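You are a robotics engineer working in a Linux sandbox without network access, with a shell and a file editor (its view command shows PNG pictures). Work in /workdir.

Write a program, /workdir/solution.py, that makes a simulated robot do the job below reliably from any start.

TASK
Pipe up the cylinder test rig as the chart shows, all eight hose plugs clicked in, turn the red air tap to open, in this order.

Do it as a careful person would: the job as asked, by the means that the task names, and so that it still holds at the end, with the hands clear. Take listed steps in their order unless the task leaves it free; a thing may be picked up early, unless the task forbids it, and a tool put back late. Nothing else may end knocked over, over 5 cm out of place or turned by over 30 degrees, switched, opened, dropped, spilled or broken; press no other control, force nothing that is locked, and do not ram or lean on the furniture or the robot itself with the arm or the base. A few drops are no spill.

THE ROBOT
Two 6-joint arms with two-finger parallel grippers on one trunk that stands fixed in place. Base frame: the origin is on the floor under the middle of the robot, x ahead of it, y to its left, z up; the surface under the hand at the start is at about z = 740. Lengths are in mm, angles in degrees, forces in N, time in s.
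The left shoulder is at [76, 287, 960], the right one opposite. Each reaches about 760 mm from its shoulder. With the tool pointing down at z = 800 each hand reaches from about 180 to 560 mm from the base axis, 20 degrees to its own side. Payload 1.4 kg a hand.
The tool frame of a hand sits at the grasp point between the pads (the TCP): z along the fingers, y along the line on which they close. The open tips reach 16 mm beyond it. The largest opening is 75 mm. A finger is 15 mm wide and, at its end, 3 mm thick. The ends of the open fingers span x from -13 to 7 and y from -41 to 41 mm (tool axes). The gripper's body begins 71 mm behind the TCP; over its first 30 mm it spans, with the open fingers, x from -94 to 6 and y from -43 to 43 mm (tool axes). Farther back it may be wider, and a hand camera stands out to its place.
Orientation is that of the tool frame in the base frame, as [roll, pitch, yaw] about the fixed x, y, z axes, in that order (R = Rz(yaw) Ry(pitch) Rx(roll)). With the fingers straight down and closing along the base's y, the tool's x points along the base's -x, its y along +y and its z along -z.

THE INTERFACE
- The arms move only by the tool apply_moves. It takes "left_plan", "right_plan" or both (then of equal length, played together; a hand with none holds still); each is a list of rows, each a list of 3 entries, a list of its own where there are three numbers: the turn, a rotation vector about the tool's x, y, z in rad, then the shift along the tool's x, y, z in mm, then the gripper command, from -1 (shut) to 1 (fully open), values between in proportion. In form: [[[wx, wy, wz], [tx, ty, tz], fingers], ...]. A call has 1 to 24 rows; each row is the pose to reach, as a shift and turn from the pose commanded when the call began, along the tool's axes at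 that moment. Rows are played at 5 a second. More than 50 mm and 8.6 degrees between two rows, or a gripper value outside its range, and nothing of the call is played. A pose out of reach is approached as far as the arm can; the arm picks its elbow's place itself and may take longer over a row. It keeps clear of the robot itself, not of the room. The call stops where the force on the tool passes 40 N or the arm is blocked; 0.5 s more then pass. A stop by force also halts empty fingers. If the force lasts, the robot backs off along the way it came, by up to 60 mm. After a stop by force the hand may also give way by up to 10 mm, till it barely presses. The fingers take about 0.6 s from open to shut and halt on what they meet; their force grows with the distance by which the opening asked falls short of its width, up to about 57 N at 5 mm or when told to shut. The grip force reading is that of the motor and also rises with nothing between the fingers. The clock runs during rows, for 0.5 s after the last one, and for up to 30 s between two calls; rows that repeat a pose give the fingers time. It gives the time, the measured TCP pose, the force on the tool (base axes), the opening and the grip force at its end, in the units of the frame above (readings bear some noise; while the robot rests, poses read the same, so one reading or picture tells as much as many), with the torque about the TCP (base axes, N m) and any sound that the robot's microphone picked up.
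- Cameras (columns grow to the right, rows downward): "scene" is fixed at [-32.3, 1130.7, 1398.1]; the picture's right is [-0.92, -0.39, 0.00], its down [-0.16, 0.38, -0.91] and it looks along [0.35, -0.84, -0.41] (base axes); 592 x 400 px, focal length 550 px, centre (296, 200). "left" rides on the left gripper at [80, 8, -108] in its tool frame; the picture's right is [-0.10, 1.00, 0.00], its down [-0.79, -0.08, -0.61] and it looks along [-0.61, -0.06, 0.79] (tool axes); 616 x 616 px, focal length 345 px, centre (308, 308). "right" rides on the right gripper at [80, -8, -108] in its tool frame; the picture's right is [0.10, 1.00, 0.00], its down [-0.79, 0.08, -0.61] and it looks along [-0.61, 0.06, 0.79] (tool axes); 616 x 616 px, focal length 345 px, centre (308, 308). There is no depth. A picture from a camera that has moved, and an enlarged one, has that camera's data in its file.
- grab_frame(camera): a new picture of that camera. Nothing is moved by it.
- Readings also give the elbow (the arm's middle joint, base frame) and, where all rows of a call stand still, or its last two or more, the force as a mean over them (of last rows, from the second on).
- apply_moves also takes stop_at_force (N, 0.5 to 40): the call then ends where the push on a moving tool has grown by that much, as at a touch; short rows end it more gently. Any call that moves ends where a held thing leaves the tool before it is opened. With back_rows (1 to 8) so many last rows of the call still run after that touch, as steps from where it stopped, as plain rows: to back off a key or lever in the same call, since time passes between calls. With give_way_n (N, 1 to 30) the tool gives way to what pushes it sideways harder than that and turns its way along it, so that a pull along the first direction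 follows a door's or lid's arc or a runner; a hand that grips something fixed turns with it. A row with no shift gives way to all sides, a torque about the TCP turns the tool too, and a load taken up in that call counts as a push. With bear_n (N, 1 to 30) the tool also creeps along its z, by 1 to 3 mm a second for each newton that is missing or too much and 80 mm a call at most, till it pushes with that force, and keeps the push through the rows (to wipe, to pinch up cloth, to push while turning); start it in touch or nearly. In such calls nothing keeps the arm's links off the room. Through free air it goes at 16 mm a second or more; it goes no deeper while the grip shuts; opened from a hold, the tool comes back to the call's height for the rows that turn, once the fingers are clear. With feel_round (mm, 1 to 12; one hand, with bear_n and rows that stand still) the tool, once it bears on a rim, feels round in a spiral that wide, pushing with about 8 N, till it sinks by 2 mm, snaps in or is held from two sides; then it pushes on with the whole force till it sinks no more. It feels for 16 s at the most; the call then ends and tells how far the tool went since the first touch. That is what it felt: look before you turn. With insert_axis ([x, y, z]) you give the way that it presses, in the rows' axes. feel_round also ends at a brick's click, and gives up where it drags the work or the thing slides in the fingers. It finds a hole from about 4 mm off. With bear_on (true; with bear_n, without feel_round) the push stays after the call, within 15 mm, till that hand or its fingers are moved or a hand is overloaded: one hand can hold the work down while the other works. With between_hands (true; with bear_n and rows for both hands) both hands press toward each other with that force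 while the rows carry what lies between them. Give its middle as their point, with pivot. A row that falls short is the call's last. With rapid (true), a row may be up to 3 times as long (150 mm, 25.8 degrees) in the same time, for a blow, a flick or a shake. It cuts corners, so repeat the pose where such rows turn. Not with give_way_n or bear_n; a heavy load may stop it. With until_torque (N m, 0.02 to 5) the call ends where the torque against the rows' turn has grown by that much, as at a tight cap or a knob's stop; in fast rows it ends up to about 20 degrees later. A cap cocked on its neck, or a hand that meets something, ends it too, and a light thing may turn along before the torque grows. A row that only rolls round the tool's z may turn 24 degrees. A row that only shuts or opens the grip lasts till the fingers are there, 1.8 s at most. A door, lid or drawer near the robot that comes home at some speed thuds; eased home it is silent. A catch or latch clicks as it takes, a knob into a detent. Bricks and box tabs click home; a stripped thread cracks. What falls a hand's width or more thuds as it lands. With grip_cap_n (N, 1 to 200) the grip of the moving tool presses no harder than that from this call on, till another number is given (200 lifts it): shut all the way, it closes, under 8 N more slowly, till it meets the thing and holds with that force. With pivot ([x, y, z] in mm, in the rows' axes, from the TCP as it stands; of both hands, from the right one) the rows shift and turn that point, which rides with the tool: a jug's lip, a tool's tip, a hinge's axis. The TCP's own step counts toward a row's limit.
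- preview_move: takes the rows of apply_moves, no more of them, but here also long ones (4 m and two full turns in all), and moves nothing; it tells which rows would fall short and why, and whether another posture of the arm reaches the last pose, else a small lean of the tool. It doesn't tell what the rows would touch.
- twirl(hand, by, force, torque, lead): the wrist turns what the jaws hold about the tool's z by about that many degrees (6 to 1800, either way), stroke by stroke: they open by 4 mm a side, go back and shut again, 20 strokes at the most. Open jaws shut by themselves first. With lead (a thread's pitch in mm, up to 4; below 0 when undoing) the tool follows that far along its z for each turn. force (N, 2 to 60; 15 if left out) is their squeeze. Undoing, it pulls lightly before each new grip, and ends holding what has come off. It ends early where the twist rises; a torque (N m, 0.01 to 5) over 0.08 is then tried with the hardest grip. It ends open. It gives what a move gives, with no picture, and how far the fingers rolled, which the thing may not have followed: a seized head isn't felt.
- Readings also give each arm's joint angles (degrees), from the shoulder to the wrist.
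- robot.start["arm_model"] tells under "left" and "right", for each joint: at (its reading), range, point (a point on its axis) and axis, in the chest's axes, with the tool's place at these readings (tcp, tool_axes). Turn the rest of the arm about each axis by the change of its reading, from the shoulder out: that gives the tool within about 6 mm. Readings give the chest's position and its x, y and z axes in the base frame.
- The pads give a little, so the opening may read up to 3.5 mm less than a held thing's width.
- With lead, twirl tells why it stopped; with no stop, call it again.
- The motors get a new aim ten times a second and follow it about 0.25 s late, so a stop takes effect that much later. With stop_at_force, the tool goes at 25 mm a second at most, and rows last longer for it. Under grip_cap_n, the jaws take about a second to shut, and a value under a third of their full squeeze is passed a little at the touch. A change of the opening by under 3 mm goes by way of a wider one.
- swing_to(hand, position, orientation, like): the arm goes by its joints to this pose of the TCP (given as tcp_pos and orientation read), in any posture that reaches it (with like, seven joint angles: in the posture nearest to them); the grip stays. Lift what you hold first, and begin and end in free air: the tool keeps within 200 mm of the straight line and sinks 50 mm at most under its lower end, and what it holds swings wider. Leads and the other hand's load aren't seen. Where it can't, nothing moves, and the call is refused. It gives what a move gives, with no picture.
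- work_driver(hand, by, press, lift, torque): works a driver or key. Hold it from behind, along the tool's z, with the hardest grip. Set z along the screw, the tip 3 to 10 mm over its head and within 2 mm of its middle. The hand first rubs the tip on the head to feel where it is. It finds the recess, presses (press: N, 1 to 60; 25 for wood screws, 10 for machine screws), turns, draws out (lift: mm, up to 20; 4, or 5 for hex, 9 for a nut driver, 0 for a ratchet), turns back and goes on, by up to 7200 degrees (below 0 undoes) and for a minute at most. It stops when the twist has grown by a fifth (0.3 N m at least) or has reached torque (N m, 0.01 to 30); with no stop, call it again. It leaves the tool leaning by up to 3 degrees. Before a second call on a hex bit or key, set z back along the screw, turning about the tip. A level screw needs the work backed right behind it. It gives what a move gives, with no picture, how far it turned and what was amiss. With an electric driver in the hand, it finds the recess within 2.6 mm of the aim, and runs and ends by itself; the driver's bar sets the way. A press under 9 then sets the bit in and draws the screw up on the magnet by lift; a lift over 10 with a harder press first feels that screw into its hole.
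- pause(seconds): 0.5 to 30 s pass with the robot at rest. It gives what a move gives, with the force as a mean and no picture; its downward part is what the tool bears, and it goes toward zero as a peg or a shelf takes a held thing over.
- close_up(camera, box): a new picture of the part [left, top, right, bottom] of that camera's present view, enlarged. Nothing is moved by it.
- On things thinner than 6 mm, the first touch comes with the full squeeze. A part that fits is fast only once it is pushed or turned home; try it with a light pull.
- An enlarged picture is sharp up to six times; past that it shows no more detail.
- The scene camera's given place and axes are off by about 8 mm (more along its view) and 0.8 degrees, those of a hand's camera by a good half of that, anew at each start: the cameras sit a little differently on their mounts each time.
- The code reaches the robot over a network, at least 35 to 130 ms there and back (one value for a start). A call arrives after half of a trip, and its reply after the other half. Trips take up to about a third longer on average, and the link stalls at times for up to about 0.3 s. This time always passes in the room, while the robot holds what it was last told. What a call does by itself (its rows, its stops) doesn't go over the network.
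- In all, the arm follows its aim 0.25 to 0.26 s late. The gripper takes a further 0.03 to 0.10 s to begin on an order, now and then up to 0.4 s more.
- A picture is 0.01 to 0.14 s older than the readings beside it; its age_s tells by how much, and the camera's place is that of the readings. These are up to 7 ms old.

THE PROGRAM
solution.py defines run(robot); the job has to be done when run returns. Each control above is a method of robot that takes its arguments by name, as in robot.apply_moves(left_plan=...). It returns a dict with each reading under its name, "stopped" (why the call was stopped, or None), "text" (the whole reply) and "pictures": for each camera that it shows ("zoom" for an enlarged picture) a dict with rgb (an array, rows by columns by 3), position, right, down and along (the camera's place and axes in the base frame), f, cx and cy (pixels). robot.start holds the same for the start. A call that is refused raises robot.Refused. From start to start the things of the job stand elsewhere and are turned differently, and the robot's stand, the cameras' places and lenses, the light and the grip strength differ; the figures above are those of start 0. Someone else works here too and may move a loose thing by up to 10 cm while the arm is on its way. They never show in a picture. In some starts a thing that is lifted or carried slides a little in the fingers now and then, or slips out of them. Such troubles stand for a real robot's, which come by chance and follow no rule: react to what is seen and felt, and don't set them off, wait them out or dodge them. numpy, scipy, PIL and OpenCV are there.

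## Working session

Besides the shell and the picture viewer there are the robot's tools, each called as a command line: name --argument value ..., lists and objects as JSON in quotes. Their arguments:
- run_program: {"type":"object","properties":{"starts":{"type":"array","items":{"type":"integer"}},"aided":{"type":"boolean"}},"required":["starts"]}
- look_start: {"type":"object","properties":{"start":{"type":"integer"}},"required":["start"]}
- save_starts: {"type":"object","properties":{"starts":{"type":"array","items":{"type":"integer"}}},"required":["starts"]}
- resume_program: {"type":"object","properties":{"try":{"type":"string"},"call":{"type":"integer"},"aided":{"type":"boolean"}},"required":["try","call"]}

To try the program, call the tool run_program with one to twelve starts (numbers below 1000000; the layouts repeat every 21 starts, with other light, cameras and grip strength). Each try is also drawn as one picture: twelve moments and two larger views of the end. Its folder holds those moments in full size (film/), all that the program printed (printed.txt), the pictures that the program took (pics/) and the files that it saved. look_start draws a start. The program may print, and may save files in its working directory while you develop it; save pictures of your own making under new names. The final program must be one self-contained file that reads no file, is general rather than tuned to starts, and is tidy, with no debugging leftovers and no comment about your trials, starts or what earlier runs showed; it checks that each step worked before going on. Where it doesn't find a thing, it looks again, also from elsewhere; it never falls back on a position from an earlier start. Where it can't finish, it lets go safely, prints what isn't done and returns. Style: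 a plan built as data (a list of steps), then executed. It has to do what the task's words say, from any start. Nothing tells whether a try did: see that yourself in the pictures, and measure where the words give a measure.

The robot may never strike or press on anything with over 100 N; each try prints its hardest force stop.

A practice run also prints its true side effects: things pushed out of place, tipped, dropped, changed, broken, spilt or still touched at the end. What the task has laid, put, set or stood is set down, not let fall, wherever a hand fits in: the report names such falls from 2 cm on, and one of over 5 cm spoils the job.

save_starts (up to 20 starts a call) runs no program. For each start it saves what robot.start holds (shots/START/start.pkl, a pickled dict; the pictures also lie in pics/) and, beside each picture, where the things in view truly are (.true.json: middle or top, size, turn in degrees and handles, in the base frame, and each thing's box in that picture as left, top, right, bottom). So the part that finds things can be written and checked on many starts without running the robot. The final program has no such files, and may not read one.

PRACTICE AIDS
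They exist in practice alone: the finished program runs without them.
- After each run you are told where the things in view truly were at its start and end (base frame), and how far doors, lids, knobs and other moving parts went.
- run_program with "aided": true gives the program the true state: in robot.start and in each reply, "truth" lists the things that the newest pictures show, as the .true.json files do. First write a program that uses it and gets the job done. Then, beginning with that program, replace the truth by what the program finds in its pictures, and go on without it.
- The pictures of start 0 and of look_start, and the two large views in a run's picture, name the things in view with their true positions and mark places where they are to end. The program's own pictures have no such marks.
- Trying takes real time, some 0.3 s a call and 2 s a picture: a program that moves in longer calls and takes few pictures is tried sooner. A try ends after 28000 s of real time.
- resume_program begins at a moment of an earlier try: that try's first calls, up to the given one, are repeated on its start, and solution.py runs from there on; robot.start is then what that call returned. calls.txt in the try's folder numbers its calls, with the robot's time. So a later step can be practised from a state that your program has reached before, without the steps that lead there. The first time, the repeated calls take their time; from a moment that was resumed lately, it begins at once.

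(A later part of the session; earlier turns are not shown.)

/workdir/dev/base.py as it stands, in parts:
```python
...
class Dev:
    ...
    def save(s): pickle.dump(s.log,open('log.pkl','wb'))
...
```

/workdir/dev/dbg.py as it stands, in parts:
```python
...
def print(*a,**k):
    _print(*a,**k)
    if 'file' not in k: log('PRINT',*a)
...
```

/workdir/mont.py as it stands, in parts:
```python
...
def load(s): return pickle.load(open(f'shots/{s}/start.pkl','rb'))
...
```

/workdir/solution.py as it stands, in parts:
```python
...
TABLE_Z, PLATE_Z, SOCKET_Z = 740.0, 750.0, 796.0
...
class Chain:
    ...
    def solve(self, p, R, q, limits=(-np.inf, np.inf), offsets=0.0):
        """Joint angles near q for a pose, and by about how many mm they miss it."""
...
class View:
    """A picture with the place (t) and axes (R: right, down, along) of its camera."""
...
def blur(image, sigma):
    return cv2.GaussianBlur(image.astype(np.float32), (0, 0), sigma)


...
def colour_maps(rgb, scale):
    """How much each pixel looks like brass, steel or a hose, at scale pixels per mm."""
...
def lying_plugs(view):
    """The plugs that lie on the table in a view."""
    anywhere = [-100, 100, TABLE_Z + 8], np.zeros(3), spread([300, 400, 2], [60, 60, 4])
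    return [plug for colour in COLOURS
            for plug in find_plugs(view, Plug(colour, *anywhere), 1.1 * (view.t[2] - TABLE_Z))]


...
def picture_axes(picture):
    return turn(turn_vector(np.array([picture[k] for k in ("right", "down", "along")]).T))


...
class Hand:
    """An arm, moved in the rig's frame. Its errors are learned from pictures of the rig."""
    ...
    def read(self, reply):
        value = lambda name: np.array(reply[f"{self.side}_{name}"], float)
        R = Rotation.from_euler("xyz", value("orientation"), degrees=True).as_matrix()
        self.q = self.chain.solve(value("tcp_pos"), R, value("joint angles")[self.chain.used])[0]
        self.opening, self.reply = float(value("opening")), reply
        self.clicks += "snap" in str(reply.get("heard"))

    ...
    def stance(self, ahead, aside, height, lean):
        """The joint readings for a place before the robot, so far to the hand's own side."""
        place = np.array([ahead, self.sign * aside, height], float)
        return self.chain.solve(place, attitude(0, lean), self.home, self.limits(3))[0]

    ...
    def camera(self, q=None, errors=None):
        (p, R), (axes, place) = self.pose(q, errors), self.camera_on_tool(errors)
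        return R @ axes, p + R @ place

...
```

```bash
cd /workdir; cat src/h_plan.py; cat dev/dbg.py; cat runs/048_start110/log.txt | head -80; grep -n "def white" -A14 src/b_view.py; grep -n "class View" -A25 src/b_view.py
```

```text
# ---------------------------------------------------------------- the plan

class Hose(NamedTuple):
    """A line of the chart, and how the hand goes about it."""
    colour: str
    cylinder: str
    valve: str
    trailing: int           # the free end hangs to the hand's left (1) or right (-1)
    open_spot: tuple        # where the free end stands clear on the rig's plate
    look_yaw: int           # the heading from which it is best seen there
    grip_yaws: tuple        # the headings from which it is taken, in order of choice
    detour: tuple = ()      # corners that keep its hose off the fingers and earlier hoses


LEFT_BLUE = Hose("blue", "A", "2", -1, (-124, 212), -20, (-65, -50, -80, -35, -20, -5))
LEFT_YELLOW = Hose("yellow", "B", "1", 1, (-117, 177), 0, (38, 28, 15, 0, -15, -27),
                   ((-125, 225, 890), (-80, 285, 900)))
RIGHT_YELLOW = Hose("yellow", "D", "3", -1, (-98, 64), 75, (60, 68, 52, 75, 45, 90),
                    ((-90, -30, 860), (-30, 15, 870), (-10, 70, 865)))
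RIGHT_BLUE = Hose("blue", "C", "4", -1, (-96, -15), 70, (60, 68, 52, 75, 45, 90),
                  ((-85, -100, 860), (-20, -55, 870), (-5, 10, 875)))

PLAN = [
    ("make room", "right", park),
    ("find the rig", "left", get_bearings),
    ("blue hose into A", "left", first_plug, LEFT_BLUE),
    ("blue hose into 2", "left", second_plug, LEFT_BLUE),
    ("yellow hose into B", "left", first_plug, LEFT_YELLOW),
    ("yellow hose into 1", "left", second_plug, LEFT_YELLOW),
    ("make room", "left", park),
    ("find the rig", "right", get_bearings),
    ("yellow hose into D", "right", first_plug, RIGHT_YELLOW),
    ("yellow hose into 3", "right", second_plug, RIGHT_YELLOW),
    ("blue hose into C", "right", first_plug, RIGHT_BLUE),
    ("blue hose into 4", "right", second_plug, RIGHT_BLUE),
    ("check the plugs", "right", check_plugs),
    ("open the air tap", "right", open_tap),
    ("take the hand clear", "right", park),
]
ATTEMPTS, ROUNDS = 6, 2


def carry_out(hand, name, action, details):
    """Tries a step till it has worked; tells whether it has."""
    for attempt in range(ATTEMPTS):
        try:
            action(hand, attempt, *details)
            return True
        except (Setback, hand.robot.Refused, np.linalg.LinAlgError) as setback:
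            print(f"{name}: {setback}")
            let_go(hand)
    return False


def run(robot):
    """Goes through the plan, and once more if a step fails: steps that are done do nothing."""
    hands = {side: Hand(robot, side) for side in ("left", "right")}
    for _ in range(ROUNDS):
        for number, (name, side, action, *details) in enumerate(PLAN):
            if not carry_out(hands[side], name, action, details):
                if hands[side].fingertips:
                    carry_out(hands[side], "check the plugs", check_plugs, ())
                carry_out(hands[side], "take the hand clear", park, ())
                break
        else:
            print("The rig is piped up and the tap is open.")
            return
    print("Not done:", "; ".join(step[0] for step in PLAN[number:]))
# ---- dev helpers
import pickle, time, traceback, functools
np.set_printoptions(precision=1,suppress=True,linewidth=250)
LOGF=open('log.txt','w'); REC=[]; HANDS={}; SNAP={}
def angle_between(a, b): return np.degrees(np.arccos(np.clip(unit(a) @ unit(b), -1, 1)))
def log(*a): print(*a,file=LOGF,flush=True)
_print=print
def print(*a,**k):
    _print(*a,**k)
    if 'file' not in k: log('PRINT',*a)
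class Spy:
    def __init__(s,r):
        s.r=r; s.start=r.start; s.Refused=r.Refused; s.n=0; s.truth=r.start.get('truth',[]); s.t=0
        tap=[t for t in s.truth if 'tap' in t['name']]; s.off=np.array(tap[0]['pivot'][:2]+[0.]) if tap else None
    def __getattr__(s,name):
        f=getattr(s.r,name)
        def call(**kw):
            rep=f(**kw); s.n+=1; s.t=rep.get('time_s',s.t)
            if 'truth' in rep: s.truth=rep['truth']
            extra={k:v for k,v in rep.items() if not k.startswith(('left_','right_','chest','left joints','right joints','taken','stops so far','stopped')) and 'times; it has' not in k and k not in('text','pictures','truth','time_s')}
            if extra or rep.get('stopped'): log('   #',s.n,name,'STOP:' if rep.get('stopped') else '',rep.get('stopped') or '',extra)
            if 'out of reach' in rep.get('text',''): log('   #',s.n,'TEXT',rep['text'][:400])
            return rep
        return call
Hand.force=property(lambda h:np.array(h.reply[h.side+'_force']))
def yl(R):
    z=R[:,2]; y=R[:,1]; yaw=np.degrees(np.arctan2(-y[0],y[1])); f=np.array([np.cos(np.radians(yaw)),np.sin(np.radians(yaw)),0])
    return np.array([yaw,np.degrees(np.arctan2(z@f,-z[2])),np.degrees(np.arcsin(y[2]))])
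def at(h): p,R=h.pose(); return f'#{h.robot.n} t{h.robot.t:.0f} {p}{yl(R).round()} F{h.force.round()} op{h.opening}'
def true_plug(robot,colour,near):
    ts=[t for t in robot.truth if 'plug' in t['name'] and colour in t['name']]
    if not ts or robot.off is None: return None
    t=min(ts,key=lambda t:np.linalg.norm(np.array(t['centre'])-robot.off-near)); t['c']=np.array(t['centre'])-robot.off; return t
def vs(robot,pl):
    t=true_plug(robot,pl.colour,pl.middle)
    s=f'{pl.at(-4.5)} az{np.degrees(np.arctan2(pl.axis[1],pl.axis[0])):.0f} t{angle_between(pl.axis,UP):.0f} s{pl.score:.2f}'
    return s+(f" d{pl.at(-4.5)-t['c']} Ty{t['yaw']:.0f}t{t['tilt']}" if t else '')
def hs(pl): return f'{pl.middle} a{np.degrees(np.arctan2(-pl.axis[0],-pl.axis[2])):.1f} b{np.degrees(np.arcsin(pl.axis[1])):.1f}'
def scene(robot,box=(120,100,470,400)): return robot.close_up(camera='scene',box=list(box))
def wrap(name,after=None,before=None,cls=None):
    f=getattr(cls,name) if cls else globals()[name]
    @functools.wraps(f)
    def g(*a,**k):
        pre=before(*a,**k) if before else None
        r=f(*a,**k)
        if after: after(r,pre,*a,**k)
        return r
    if cls: setattr(cls,name,g)
    else: globals()[name]=g
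wrap('travel',lambda r,pre,h,p,R,*a:log('  travel',at(h),'cpu%.1f'%(time.process_time()-pre)),lambda *a:time.process_time())
wrap('loose_plugs',lambda r,pre,h,v,pr,sz,*a,**k:log('   loose',f'#{h.robot.n}',[vs(h.robot,p) for p in r]))
wrap('survey',lambda r,pre,h,*a:log(' survey',f'#{h.robot.n}','open',lies_open(r[0].plugs),'covered',r[0].covered,r[1].covered,[vs(h.robot,p) for p in r[0].plugs],'other',[p.middle[:2].round() for p in r[1].plugs]))
wrap('take',lambda r,pre,h,*a:log(' took',at(h),hs(h.held)) if r else log(' no grip'))
wrap('let_go',None,lambda h:log(' let_go at',at(h),'grip',h.grip,'missed',[m[0] for m in h.missed]))
wrap('shift_by_tube',lambda r,pre,h,*a:log(' by tube',r,at(h)))
wrap('lift',None,lambda h,z:log('  lift',z,at(h)) if z>150 else None)
wrap('lower_tubes',lambda r,pre,v,sd,pl,sc:log('   lower',f'#{list(HANDS.values())[0].robot.n}',r,round(sc,1)))
wrap('lay_down',lambda r,pre,h,*a:log(' laid'))
wrap('check_plugs',lambda r,pre,h,*a:log(' checked',ROOM.seated))
wrap('release',lambda r,pre,h,*a:log(' released',at(h)))
wrap('tap_angle',lambda r,pre,h,*a:log(' tap',r,[t.get('now') for t in h.robot.truth if 'tap' in t['name']]))
wrap('socket_yaw',lambda r,pre,*a:None)
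LAST={}; VIEWS=[]
def _fp(r,pre,view,prior,dist,gripped=False):
    if not gripped and view.f>400: VIEWS.append(dict(n=list(HANDS.values())[0].robot.n,R=view.R,t=view.t,gains=[h.gains for h in HANDS.values()],prior=(prior.colour,prior.middle,prior.axis,prior.doubt),truth=[t for t in list(HANDS.values())[0].robot.truth if 'plug' in t['name']],off=list(HANDS.values())[0].robot.off))
    if gripped:
        LAST['held']=r; REC.append(dict(n=list(HANDS.values())[0].robot.n,picture={k:v for k,v in view.picture.items()},rgb=view.rgb.clip(0,255).astype(np.uint8),R=view.R,t=view.t,prior=(prior.colour,prior.middle,prior.axis)))
        REC[-1]['picture'].pop('rgb'); log('   heldfit',[hs(p)+f' s{p.score:.2f}' for p in r])
wrap('find_plugs',_fp)
def _lh(r,pre,h):
    p,R=h.pose(); log('  held',at(h),hs(h.held),'|',vs(h.robot,h.held.carried(p,R)))
    t=true_plug(h.robot,h.held.colour,p)
    if t: REC[-1]['true']=(R.T@(t['c']-p),t['tilt'],R.T@UP)
wrap('look_at_held',_lh)
PR={}
def _pb(h,port): PR['on']=port; PR['l']=[]; PR['tip']=h.held.at(PLUG_TIP); p,R=h.pose(); PR['l'].append(f'{p+R@PR["tip"]-socket(port)}')
def _pa(r,pre,h,port): PR['on']=None; log('  press',port,r,*PR['l'])
wrap('press_in',_pa,_pb)
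def _pl(r,pre,h,c):
    if PR.get('on'): p,R=h.pose(); w=p+R@PR['tip']-socket(PR['on']); PR['l'].append(f'({w[0]:.0f},{w[1]:.0f},{w[2]:.1f}|{h.force[2]:.0f})')
wrap('play',_pl,cls=Hand)
_settle=Hand.settle; SET=[]
def settle(h,p,R,within=.8,tries=4):
    e=[]
    for _ in range(tries):
        e.append(h.pose()[0]-p); n=h.robot.n; q0,t0,c0,g=h.q,h.trend,h.command,h.joints(p,R); _settle(h,p,R,within,1)
        if h.robot.n==n: break
        SET.append((h.side,n,q0,g,h.q,t0,h.trend,c0,h.command))
    else: e.append(h.pose()[0]-p)
    if len(e)>3: log('    settle',*e)
Hand.settle=settle
_init=Hand.__init__
def init(h,robot,side): _init(h,robot,side); HANDS[side]=h
Hand.__init__=init
def snapshot(robot):
    st={s:{k:v for k,v in h.__dict__.items() if k not in('robot','reply','chain','held','fingertips')} for s,h in HANDS.items()}
    for s,h in HANDS.items():
        if h.fingertips: st[s]['fingertips']=({k:(v if k!='rgb' else v[:1,:1]) for k,v in h.fingertips[0].items()},)+h.fingertips[1:]
    import copy
    SNAP[robot.n]=copy.deepcopy((st,list(ROOM.seated),{tuple(k):v for k,v in ROOM.hoses.items()},robot.off,{k:robot.start[k] for k in('arm_model','chest position')}))
_co=carry_out
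def carry_out(h,name,action,details):
    log('STEP',name,h.side,f'#{h.robot.n} t{h.robot.t:.0f}'); snapshot(h.robot); r=_co(h,name,action,details)
    if SCENES and action in(first_plug,second_plug): scene(h.robot,(200,130,420,330))
    return r
SCENES=False
_run=run
def dump(): pickle.dump(SET,open('set.pkl','wb')); pickle.dump(VIEWS,open('views.pkl','wb')); pickle.dump(SNAP,open('snap.pkl','wb'))
def run(robot):
    robot=Spy(robot)
    try: _run(robot)
    except Exception: log(traceback.format_exc()); raise
    finally: dump(); log('END',robot.n,robot.t)
def revive(robot,run,n):
    st,seated,hoses,off,start=pickle.load(open(f'/workdir/runs/{run}/snap.pkl','rb'))[n]
    robot=Spy(robot); robot.off=off; robot.n=n; rep=robot.pause(seconds=.5); S=pickle.load(open('/workdir/shots/0/start.pkl','rb')); robot.start={**S,**start}
    for s in st: h=Hand(robot,s); h.__dict__.update(st[s]); h.read(rep)
    ROOM.seated=seated
    for k,v in hoses.items(): ROOM.hoses[[h for h in globals().values() if isinstance(h,Hose) and h.cylinder==k[1]][0]]=v
    return robot
def resume(robot,run,n,first,last=99):
    robot=revive(robot,run,n)
    try:
        for name,side,action,*details in PLAN[first:last]:
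            if not carry_out(HANDS[side],name,action,details): break
    except Exception: log(traceback.format_exc()); raise
    finally: dump(); log('END',robot.n,robot.t)
STEP make room right #0 t0
STEP find the rig left #1 t2
  travel #4 t13 [-169.4  102.9  872.5][-0. 45. -0.] F[ 0. -0.  1.] op74.9 cpu0.2
  travel #7 t18 [-123.7  191.1  867.2][-60.  45.   0.] F[ 3. -3. -1.] op74.9 cpu0.3
  travel #10 t23 [-186.5  155.   868.3][-25.  50.  -0.] F[ 2. -2. -1.] op74.9 cpu0.3
  travel #13 t27 [-160.7  177.4  931.2][-40.  30.  -0.] F[-3.  1. -1.] op74.9 cpu0.3
  travel #16 t31 [-182.2  111.   932.9][-5. 30.  0.] F[-4.  5. -1.] op74.9 cpu0.2
STEP blue hose into A left #18 t32
  travel #19 t36 [-274.5  377.9 1001.6][-1. -4. -1.] F[ 3. -1.  1.] op74.9 cpu0.2
  travel #22 t42 [-276.3  374.7 1003.2][-2. 23. -0.] F[ 2. -1.  2.] op74.9 cpu0.2
  travel #25 t48 [-270.8  300.8  996.9][-1. -3. -2.] F[-4.  4. -3.] op74.9 cpu0.2
  travel #28 t55 [-273.2  303.4 1003.5][-2. 23. -1.] F[ 2. -1.  2.] op74.9 cpu0.1
  travel #31 t62 [-275.2  424.9 1000.1][-1. -4. -1.] F[-4.  0. -2.] op74.9 cpu0.2
  travel #34 t68 [-271.8  424.9 1007.7][-3. 24. -0.] F[2. 1. 2.] op74.9 cpu0.2
 survey #36 open False covered False False [] other [array([-208.,  464.]), array([-202.,  410.])]
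 by tube False #36 t69 [-271.8  425.4 1007.9][-3. 24. -1.] F[ 2. -0.  1.] op74.9
  travel #38 t77 [-149.7  249.7  847.6][-65.  35.  -1.] F[-2.  1.  1.] op27.6 cpu0.3
   loose #41 []
  travel #42 t82 [-189.3  200.5  843.5][-20.  40.   0.] F[ 3. -2. -1.] op27.6 cpu0.3
   loose #45 []
  travel #46 t86 [-148.9  202.7  875.2][-39.  15.  -0.] F[-3.  3.  0.] op27.6 cpu0.2
   loose #49 []
  travel #50 t91 [-110.9  257.2  850.5][-95.  35.   0.] F[ 2.  0. -1.] op27.6 cpu0.3
   loose #53 []
  travel #54 t98 [-185.2  158.2  851.8][ 9. 35.  0.] F[ 1. -2. -1.] op27.6 cpu0.4
   loose #57 []
  travel #58 t104 [-186.4  246.7  821.3][-45.  55.  -0.] F[ 2. -3. -1.] op27.6 cpu0.3
   loose #61 []
PRINT blue hose into A: no blue hose is to be found within reach
 let_go at #61 t105 [-186.4  246.7  821.3][-45.  55.  -0.] F[ 2. -3. -2.] op27.6 grip -0.28 missed []
  travel #63 t111 [-275.8  375.1 1001.4][-1. -4. -1.] F[-0.  0. -2.] op27.6 cpu0.2
  travel #67 t120 [-273.2  373.4 1002.4][-2. 23. -1.] F[ 3. -1.  3.] op74.9 cpu0.2
  travel #70 t126 [-268.5  301.5  996.5][-1. -3. -2.] F[-4.  2. -2.] op74.9 cpu0.1
  travel #73 t133 [-272.8  301.8 1001. ][-2. 23. -1.] F[ 2. -1.  1.] op74.9 cpu0.1
  travel #76 t140 [-272.3  426.7 1000.9][-1. -4. -1.] F[-3. -0. -1.] op74.9 cpu0.2
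  travel #79 t148 [-272.4  423.  1008.1][-3. 24. -0.] F[ 2. -0.  1.] op74.9 cpu0.2
 survey #81 open False covered False False [] other [array([-208.,  464.]), array([-203.,  410.])]
 by tube False #81 t149 [-272.5  422.9 1007.9][-3. 24. -0.] F[ 1. -0.  2.] op74.9
  travel #83 t157 [-150.4  247.8  847.2][-65.  34.  -0.] F[-2.  2.  0.] op27.3 cpu0.2
   loose #86 []
  travel #87 t162 [-189.7  200.4  844.3][-21.  40.  -0.] F[ 2. -3. -1.] op27.3 cpu0.2
   loose #90 []
  travel #91 t166 [-149.8  203.8  875.5][-40.  15.  -0.] F[-3.  3. -0.] op27.3 cpu0.3
   loose #94 []
  travel #95 t171 [-110.3  257.4  848.8][-95.  35.   0.] F[ 0. -2. -1.] op27.3 cpu0.3
   loose #98 []
  travel #99 t179 [-184.5  159.   850.6][10. 35. -0.] F[ 3. -3. -0.] op27.3 cpu0.4
   loose #102 []
  travel #103 t185 [-186.1  245.9  823.5][-44.  55.   0.] F[ 2. -2. -2.] op27.3 cpu0.4
   loose #106 []
PRINT blue hose into A: no blue hose is to be found within reach
 let_go at #106 t186 [-186.5  246.3  822.9][-45.  55.   0.] F[ 2. -3. -1.] op27.3 grip -0.28 missed []
  travel #108 t194 [-270.4  376.7 1000.8][-2. -4. -2.] F[ 0. -1. -2.] op27.3 cpu0.2
  travel #112 t203 [-273.6  372.  1002.4][-2. 23. -0.] F[ 2. -1.  1.] op74.5 cpu0.2
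  travel #115 t210 [-266.1  300.3  996. ][-1. -3. -2.] F[-0.  0. -0.] op74.5 cpu0.2
  travel #118 t218 [-274.   301.1 1002.9][-2. 23. -1.] F[ 2. -2.  1.] op74.5 cpu0.3
  travel #121 t225 [-271.5  425.5  999. ][-1. -4. -1.] F[-2.  0. -2.] op74.5 cpu0.2
  travel #124 t232 [-271.8  425.4 1007.4][-3. 24. -0.] F[ 1. -0.  1.] op74.5 cpu0.2
 survey #126 open False covered False False [] other [array([-206.,  464.]), array([-201.,  411.])]
 by tube False #126 t233 [-271.9  425.3 1007.1][-3. 24. -0.] F[ 1. -1.  2.] op74.5
  travel #128 t241 [-152.8  244.9  848.3][-65.  35.  -0.] F[-3.  1. -0.] op26.9 cpu0.3
   loose #131 []
  travel #132 t246 [-189.1  202.1  843.5][-20.  40.   0.] F[ 2. -3.  1.] op26.9 cpu0.4
   loose #135 []
  travel #136 t251 [-148.5  204.9  874.7][-40.  15.  -0.] F[-5.  3. -0.] op26.9 cpu0.3
   loose #139 []
  travel #140 t256 [-110.4  256.5  850. ][-95.  35.  -0.] F[ 4. -1.  0.] op26.9 cpu0.3
   loose #143 []
  travel #144 t264 [-185.6  159.3  851.2][ 9. 35.  0.] F[ 1. -1. -1.] op26.9 cpu0.3
   loose #147 []
  travel #148 t270 [-185.7  245.4  822. ][-44.  55.   0.] F[ 1. -2. -2.] op26.9 cpu0.3
   loose #151 []
PRINT blue hose into A: no blue hose is to be found within reach
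 let_go at #151 t271 [-185.7  245.4  822. ][-44.  55.   0.] F[ 1. -2. -0.] op26.9 grip -0.28 missed []
  travel #153 t278 [-270.7  376.  1000.7][-2. -4. -1.] F[ 0. -0. -1.] op26.9 cpu0.2
  travel #157 t288 [-271.8  371.7 1004. ][-2. 23. -1.] F[ 2. -1.  2.] op74.9 cpu0.2
  travel #160 t294 [-268.3  300.8  995.8][-1. -3. -2.] F[-4.  2. -1.] op74.9 cpu0.2
  travel #163 t302 [-272.9  301.9 1002.7][-2. 23. -1.] F[ 2. -2.  2.] op74.9 cpu0.2
  travel #166 t310 [-271.8  425.4  998.8][-1. -4. -1.] F[-3. -0. -2.] op74.9 cpu0.2
  travel #169 t316 [-270.4  424.6 1007.7][-2. 24. -1.] F[1. 1. 1.] op74.9 cpu0.2
175:    def white(self, view):
176-        """Gains that make the labels white."""
177-        X, uv, normal = self.edges(view)
178-        colours = sample(blur(view.rgb, 0.8), (uv - 2.5 * normal)[None])[0]
179-        colours = colours[(colours.min(1) > 110) & (colours.max(1) < 250)]
180-        if len(colours) < 10:
181-            return np.ones(3)
182-        return np.median(colours.mean(1, keepdims=True) / colours, 0)
183-
184-
185-RIG = Rig()
186-
187-
3:class View:
4-    """A picture with the place (t) and axes (R: right, down, along) of its camera."""
5-
6-    def __init__(self, picture, R, t):
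7-        self.picture, self.R, self.t = picture, R, t
8-        self.rgb, self.f = picture["rgb"], picture["f"]
9-        self.centre = np.array([picture["cx"], picture["cy"]]) - 0.5
10-
11-    def moved(self, by):
12-        return View(self.picture, turn(by[:3]) @ self.R, self.t + by[3:])
13-
14-    def depth(self, X):
15-        return (X - self.t) @ self.R[:, 2]
16-
17-    def pixels(self, X):
18-        Y = (X - self.t) @ self.R
19-        return Y[..., :2] / np.maximum(Y[..., 2:], 1) * self.f + self.centre
20-
21-    def ray(self, uv):
22-        flat = (uv - self.centre) / self.f
23-        return unit(np.concatenate([flat, np.ones_like(flat[..., :1])], -1) @ self.R.T)
24-
25-    def at_height(self, uv, z):
26-        ray = self.ray(uv)
27-        return self.t + ray * (z - self.t[2]) / np.minimum(ray[..., 2:], -1e-3)
28-
```

```bash
cd /workdir; cat src/a_geom.py | sed -n 1,90p; ls runs/048_start110 runs/048_start110/pics | head -60; cat runs/048_start110/pics/027_left.json; head -c 3000 runs/048_start110/printed.txt
```

```text
"""Pipes up the cylinder test rig as its chart shows and then opens the air tap.

All places are given in the rig's own frame: the origin is on the floor under the tap's
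pivot, x points to the chart, y to the left, z up (mm). Each hand learns from pictures of
the rig where it truly is in that frame.
"""
import itertools
from functools import lru_cache, partial
from typing import NamedTuple

import cv2
import numpy as np
from scipy.optimize import least_squares
from scipy.spatial.distance import cdist
from scipy.spatial.transform import Rotation

EX, EY, UP = np.eye(3)

# ---------------------------------------------------------------- the things of the job

TABLE_Z, PLATE_Z, SOCKET_Z = 740.0, 750.0, 796.0
SOCKETS = {"1": (0, 225), "2": (0, 175), "3": (0, 125), "4": (0, 75),
           "A": (-75, 230), "B": (-75, 140), "C": (-150, 0), "D": (-150, 90)}
# Headings from which a hand comes to each socket, in order of choice.
APPROACHES = {"A": (-65, -55, -75, -45), "2": (5, -5, 15, -15), "B": (42, 38, 34, 30, 22),
              "1": (-65, -55, -75, -45), "D": (58, 65, 50, 40), "3": (70, 65, 60, 55),
              "C": (70, 60, 80, 50), "4": (90, 80, 70, 60)}
RIG_MIDDLE = np.array([-70.0, 110.0, 770.0])
TAP_HANDLE, TAP_OPEN = np.array([0.0, 0.0, 799.0]), -90

# A plug, measured from the middle of its hexagon toward the hose: its radius along the way,
# where it has round rims (and how many points stand for each), where its flanks are sampled.
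PLUG_TIP, HEX_FRONT, HEX_REAR, PLUG_REAR, HEX_R = -27.5, -10.5, 8.6, 18.5, 8.08
PROFILE = np.array([(PLUG_TIP, 1.7), (-26.3, 3.0), (-14.51, 3.0), (-14.5, 6.85),
                    (HEX_REAR - 0.01, 7.0), (HEX_REAR, 5.9), (13.5, 5.9), (PLUG_REAR, 3.85)])
RIMS = ((PLUG_TIP, 8), (-26.3, 8), (-14.51, 8), (-14.5, 28), (PLUG_REAR, 10))
FLANKS = (-25.5, -24, -22.5, -17.5, -16.2, -13.7, -12.6, -11.5, 10.5, 12, 14, 15.2, 16.4, 17.6)
SEAT_DEPTH, HOSE_LENGTH, COLOURS = 13.0, 265.0, ("blue", "yellow")
# The fingers' opening to get round a plug, to do so in a tight spot, and while they hold it.
AROUND_PLUG, CLOSE_TO_PLUG, ON_PLUG = 27.0, 20.5, 13.0


# ---------------------------------------------------------------- geometry

def unit(v):
    return v / np.linalg.norm(v, axis=-1, keepdims=True)


def turn(vector):
    """The rotation matrix of a rotation vector."""
    return cv2.Rodrigues(np.asarray(vector, float).reshape(3, 1))[0]


def turn_vector(matrix):
    return Rotation.from_matrix(matrix).as_rotvec()


def apart(p0, R0, p1, R1):
    """How far two poses are apart, in mm, counting a radian as 300 mm."""
    return max(np.linalg.norm(p1 - p0), 300 * np.linalg.norm(cv2.Rodrigues(R0.T @ R1)[0]))


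def attitude(yaw, lean):
    """Tool axes for a heading and a lean of the fingers forward from straight down."""
    return turn(UP * np.radians(yaw)) @ turn(-EY * np.radians(lean)) @ np.diag([-1.0, 1, -1])


def socket(name):
    return np.array([*SOCKETS[name], SOCKET_Z], float)


def seat(name):
    """Where the middle of a plug is once it has clicked into a socket."""
    return socket(name) - (PLUG_TIP + SEAT_DEPTH) * UP


class Chain:
    """The six joints of an arm, as the robot itself reckons with them."""

    def __init__(self, model, chest):
        self.used = [i for i, axis in enumerate(model["axis"]) if np.any(axis)]
        self.at = np.array(model["at"])[self.used]
        self.low, self.high = np.array(model["range"])[self.used].T
        self.points = np.array(model["point"])[self.used] + chest
        self.axes = unit(np.array(model["axis"])[self.used])
        self.tcp = np.array(model["tcp"]) + chest
        self.tool = turn(turn_vector(np.array(model["tool_axes"]).T))

    def links(self, q):
        """The tool's place and axes, and a point on and the axis of each joint."""
runs/048_start110:
calls.txt
film
film.png
log.txt
pics
printed.txt
set.pkl
snap.pkl
solution.py
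views.pkl

runs/048_start110/pics:
000_left.json
000_left.png
000_right.json
000_right.png
000_scene.json
000_scene.png
004_left.json
004_left.png
008_left.json
008_left.png
012_left.json
012_left.png
016_left.json
016_left.png
019_left.json
019_left.png
023_left.json
023_left.png
027_left.json
027_left.png
031_left.json
031_left.png
035_left.json
035_left.png
039_left.json
039_left.png
043_left.json
043_left.png
047_left.json
047_left.png
052_left.json
052_left.png
053_zoom.json
053_zoom.png
057_left.json
057_left.png
058_zoom.json
058_zoom.png
062_left.json
062_left.png
063_zoom.json
063_zoom.png
067_left.json
067_left.png
068_zoom.json
068_zoom.png
072_left.json
{"position": [230.2, 186.3, 1116.3], "right": [0.0953, 0.9954, -0.0127], "down": [0.8361, -0.0731, 0.5438], "along": [0.5404, -0.0624, -0.8391], "f": 345.2, "cx": 308.0, "cy": 308.0, "age_s": 0.129}blue hose into A: no blue hose is to be found within reach
blue hose into A: no blue hose is to be found within reach
blue hose into A: no blue hose is to be found within reach
blue hose into A: no blue hose is to be found within reach
blue hose into A: no blue hose is to be found within reach
blue hose into A: no blue hose is to be found within reach
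blue hose into A: no blue hose is to be found within reach
blue hose into A: no blue hose is to be found within reach
blue hose into A: no blue hose is to be found within reach
blue hose into A: no blue hose is to be found within reach
blue hose into A: no blue hose is to be found within reach
blue hose into A: no blue hose is to be found within reach
Not done: blue hose into A; blue hose into 2; yellow hose into B; yellow hose into 1; make room; find the rig; yellow hose into D; yellow hose into 3; blue hose into C; blue hose into 4; check the plugs; open the air tap; take the hand clear
```

View /workdir/runs/048_start110/pics/027_left.png

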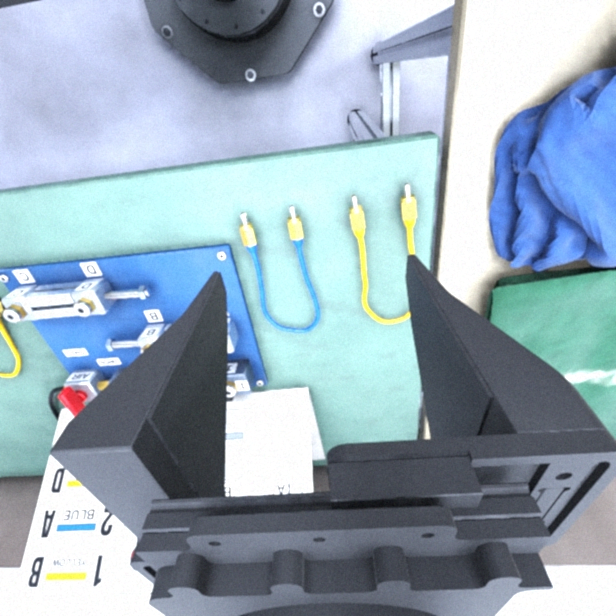

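```bash
cd /workdir; cat > /tmp/t5.py <<'E'
import pickle,sys,numpy as np,glob,json,time
from PIL import Image
exec(open('/workdir/solution.py').read())
np.set_printoptions(precision=2,suppress=True,linewidth=200)
class R_: pass
S=pickle.load(open('/workdir/shots/0/start.pkl','rb'))
SN=pickle.load(open('/workdir/runs/048_start110/snap.pkl','rb'))
print(list(SN))
st,seated,hoses,off,start=SN[18]
r=R_(); r.start={**S,**start}; h=Hand(r,'left'); h.__dict__.update(st['left']); print(h.gains,off)
tiles=[]
for n in (27,31,35,39):
    f=f'048_start110/pics/{n:03d}_left'
    pic=json.load(open(f'runs/{f}.json')); pic['rgb']=np.array(Image.open(f'runs/{f}.png').convert('RGB'))
    Rc=picture_axes(pic); Rt=Rc@h.mount[0].T; pt=np.array(pic['position'])-Rt@h.mount[1]
    q=h.chain.solve(pt,Rt,h.stance(300,270,1000,0))[0]
    v=View(pic,*h.camera(q)); v.rgb=v.rgb*h.gains.astype(np.float32)
    maps=colour_maps(v.rgb,v.f/(1.1*(v.t[2]-TABLE_Z)))
    print(n,[(p.colour,p.middle,round(p.score,2)) for p in lying_plugs(v)])
    if n==27:
        sm=blur(v.rgb,.6); r_,g,b=np.moveaxis(sm,2,0); a=.4*r_+.6*g; w=(a-b)/(a+b+20)
        for y in (250,262,290):
            print(y); print(sm[y,250:268].round().T if y<280 else sm[y,257:270].round().T); print(w[y,250:268] if y<280 else w[y,257:270])
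        print(sm[232,240:258].round().T,w[232,240:258])
        c=lambda m:cv2.resize(m[190:340,220:430],None,fx=3,fy=3,interpolation=0)
        tiles=[c(v.rgb.clip(0,255).astype(np.uint8))]+[c(np.dstack([maps[k]*255]*3).astype(np.uint8)) for k in('brass','blue','steel')]
Image.fromarray(np.vstack([np.hstack(tiles[:2]),np.hstack(tiles[2:])])).save('view/a.png')
E
python3 /tmp/t5.py
```

```text
[0, 1, 18, 287, 299, 300, 301, 571, 583]
[1.02 1.   0.98] [ 569. -205.    0.]
27 [('blue', array([  1.6 ,  21.72, 748.04]), np.float64(0.42)), ('yellow', array([-212.89,  466.35,  748.29]), np.float64(0.68)), ('yellow', array([-207.26,  412.55,  748.22]), np.float64(0.63)), ('yellow', array([ 754.41, -498.74,  748.54]), np.float64(0.59)), ('yellow', array([ 754.11, -417.28,  748.41]), np.float64(0.57)), ('yellow', array([ 283.55, -180.85,  747.83]), np.float64(0.53)), ('yellow', array([ -31.61, -108.2 ,  747.7 ]), np.float64(0.48)), ('yellow', array([-70.97, -77.92, 747.74]), np.float64(0.39)), ('yellow', array([-177.36,  473.07,  747.88]), np.float64(0.38)), ('yellow', array([-48.81, -85.32, 747.72]), np.float64(0.37)), ('yellow', array([-115.42,  414.22,  748.06]), np.float64(0.35)), ('yellow', array([ 724.78, -425.47,  748.13]), np.float64(0.35)), ('yellow', array([-146.95,  415.52,  747.81]), np.float64(0.35)), ('yellow', array([-86.44, -82.9 , 747.98]), np.float64(0.33)), ('yellow', array([-178.04,  418.01,  747.92]), np.float64(0.33)), ('yellow', array([-101.59,  -83.55,  747.99]), np.float64(0.32)), ('yellow', array([-134.61,  -56.35,  748.06]), np.float64(0.32))]
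250
[[ 96.  94.  91.  85.  80.  83.  98. 114. 127. 136. 145. 157. 166. 172. 176. 182. 191. 195.]
 [199. 205. 204. 197. 184. 169. 162. 162. 167. 174. 183. 195. 204. 210. 215. 222. 232. 236.]
 [245. 248. 249. 249. 243. 235. 221. 200. 184. 181. 187. 198. 207. 212. 216. 222. 231. 236.]]
[-0.21 -0.2  -0.21 -0.23 -0.25 -0.26 -0.22 -0.16 -0.09 -0.06 -0.05 -0.05 -0.04 -0.04 -0.04 -0.04 -0.03 -0.03]
262
[[173. 172. 168. 152. 125. 110. 104.  97. 100. 117. 134. 147. 158. 170. 178. 186. 193. 197.]
 [217. 216. 217. 214. 206. 205. 203. 190. 176. 175. 181. 189. 201. 213. 224. 233. 241. 244.]
 [219. 223. 236. 245. 245. 249. 249. 246. 233. 220. 207. 198. 202. 213. 222. 229. 237. 243.]]
[-0.04 -0.06 -0.09 -0.12 -0.16 -0.19 -0.2  -0.22 -0.22 -0.17 -0.11 -0.07 -0.04 -0.04 -0.04 -0.03 -0.03 -0.04]
290
[[168. 158. 135. 111.  97.  94. 103. 127. 152. 171. 181. 186. 191.]
 [215. 211. 204. 199. 199. 194. 189. 196. 206. 218. 227. 234. 240.]
 [226. 236. 241. 243. 245. 243. 238. 234. 230. 227. 228. 232. 238.]]
[-0.07 -0.1  -0.15 -0.19 -0.21 -0.21 -0.2  -0.16 -0.11 -0.06 -0.04 -0.04 -0.04]
[[235. 251. 256. 256. 259. 258. 257. 256. 258. 259. 258. 259. 258. 242. 188. 152. 139. 141.]
 [233. 239. 240. 241. 248. 251. 253. 253. 253. 254. 255. 255. 254. 243. 201. 178. 174. 181.]
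 [178. 159. 145. 145. 163. 187. 208. 222. 227. 228. 223. 216. 206. 190. 155. 150. 162. 174.]] [ 0.13  0.2   0.25  0.25  0.2   0.15  0.1   0.07  0.06  0.06  0.07  0.08  0.1   0.12  0.11  0.05 -0.01 -0.03]
31 [('blue', array([  6.11,  19.67, 748.85]), np.float64(0.42)), ('yellow', array([-208.51,  465.28,  748.02]), np.float64(0.73)), ('yellow', array([-203.35,  411.5 ,  747.92]), np.float64(0.69)), ('yellow', array([ 332.38, -157.22,  747.9 ]), np.float64(0.5)), ('yellow', array([675.32,  -4.8 , 748.11]), np.float64(0.43)), ('yellow', array([-163.55,  466.42,  748.36]), np.float64(0.37)), ('yellow', array([ -36.53, -104.02,  747.93]), np.float64(0.35)), ('yellow', array([-139.9 ,  419.56,  747.76]), np.float64(0.34)), ('yellow', array([-166.32,  417.11,  747.68]), np.float64(0.33)), ('yellow', array([-132.66,  479.04,  747.46]), np.float64(0.31)), ('yellow', array([-88.94, 473.01, 748.29]), np.float64(0.31)), ('yellow', array([-116.06,  478.89,  747.92]), np.float64(0.29)), ('yellow', array([-103.35,  419.09,  747.93]), np.float64(0.28)), ('yellow', array([-85.08, 423.64, 748.13]), np.float64(0.28)), ('yellow', array([-62.38, -92.37, 748.06]), np.float64(0.26))]
35 [('yellow', array([-212.97,  464.4 ,  748.56]), np.float64(0.68)), ('yellow', array([-207.43,  410.92,  748.27]), np.float64(0.67)), ('yellow', array([-144.58,  -68.36,  747.37]), np.float64(0.66)), ('yellow', array([ 773.33, -441.4 ,  748.41]), np.float64(0.61)), ('yellow', array([ 773.67, -349.54,  748.1 ]), np.float64(0.58)), ('yellow', array([ -71.96, -148.31,  747.44]), np.float64(0.39)), ('yellow', array([ -91.66, -149.88,  747.64]), np.float64(0.37)), ('yellow', array([-113.82, -130.36,  747.86]), np.float64(0.36)), ('yellow', array([-95.52, -87.75, 747.83]), np.float64(0.36)), ('yellow', array([ 740.27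, -400.15,  748.13]), np.float64(0.36)), ('yellow', array([-153.3 ,  471.14,  747.94]), np.float64(0.35)), ('yellow', array([-57.48, -87.32, 747.64]), np.float64(0.35)), ('yellow', array([-163.67, -117.67,  747.94]), np.float64(0.34)), ('yellow', array([-169.08,  415.06,  747.81]), np.float64(0.33)), ('yellow', array([-172.73,  465.93,  748.33]), np.float64(0.32)), ('yellow', array([-149.35,  415.73,  748.43]), np.float64(0.31)), ('yellow', array([-90.64, 472.34, 747.82]), np.float64(0.3))]
39 [('blue', array([  8.75,  22.82, 748.3 ]), np.float64(0.39)), ('yellow', array([-208.5 ,  464.46,  748.45]), np.float64(0.72)), ('yellow', array([-203.29,  410.86,  748.02]), np.float64(0.71)), ('yellow', array([ 335.96, -182.48,  747.73]), np.float64(0.54)), ('yellow', array([ -35.23, -108.86,  747.79]), np.float64(0.44)), ('yellow', array([-81.34, -80.58, 747.88]), np.float64(0.39)), ('yellow', array([-141.99,  -67.59,  748.11]), np.float64(0.39)), ('yellow', array([-159.46,  469.43,  747.96]), np.float64(0.38)), ('yellow', array([-124.93,  479.56,  747.54]), np.float64(0.37)), ('yellow', array([-99.42, -85.29, 747.56]), np.float64(0.36)), ('yellow', array([-150.88,  414.  ,  747.77]), np.float64(0.35)), ('yellow', array([-53.48, -88.19, 748.37]), np.float64(0.35)), ('yellow', array([-90.2 , 479.24, 748.07]), np.float64(0.33)), ('yellow', array([-166.59,  417.28,  748.2 ]), np.float64(0.32)), ('yellow', array([-113.19,  412.83,  747.73]), np.float64(0.29)), ('yellow', array([-79.46, 425.87, 747.84]), np.float64(0.28))]
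```

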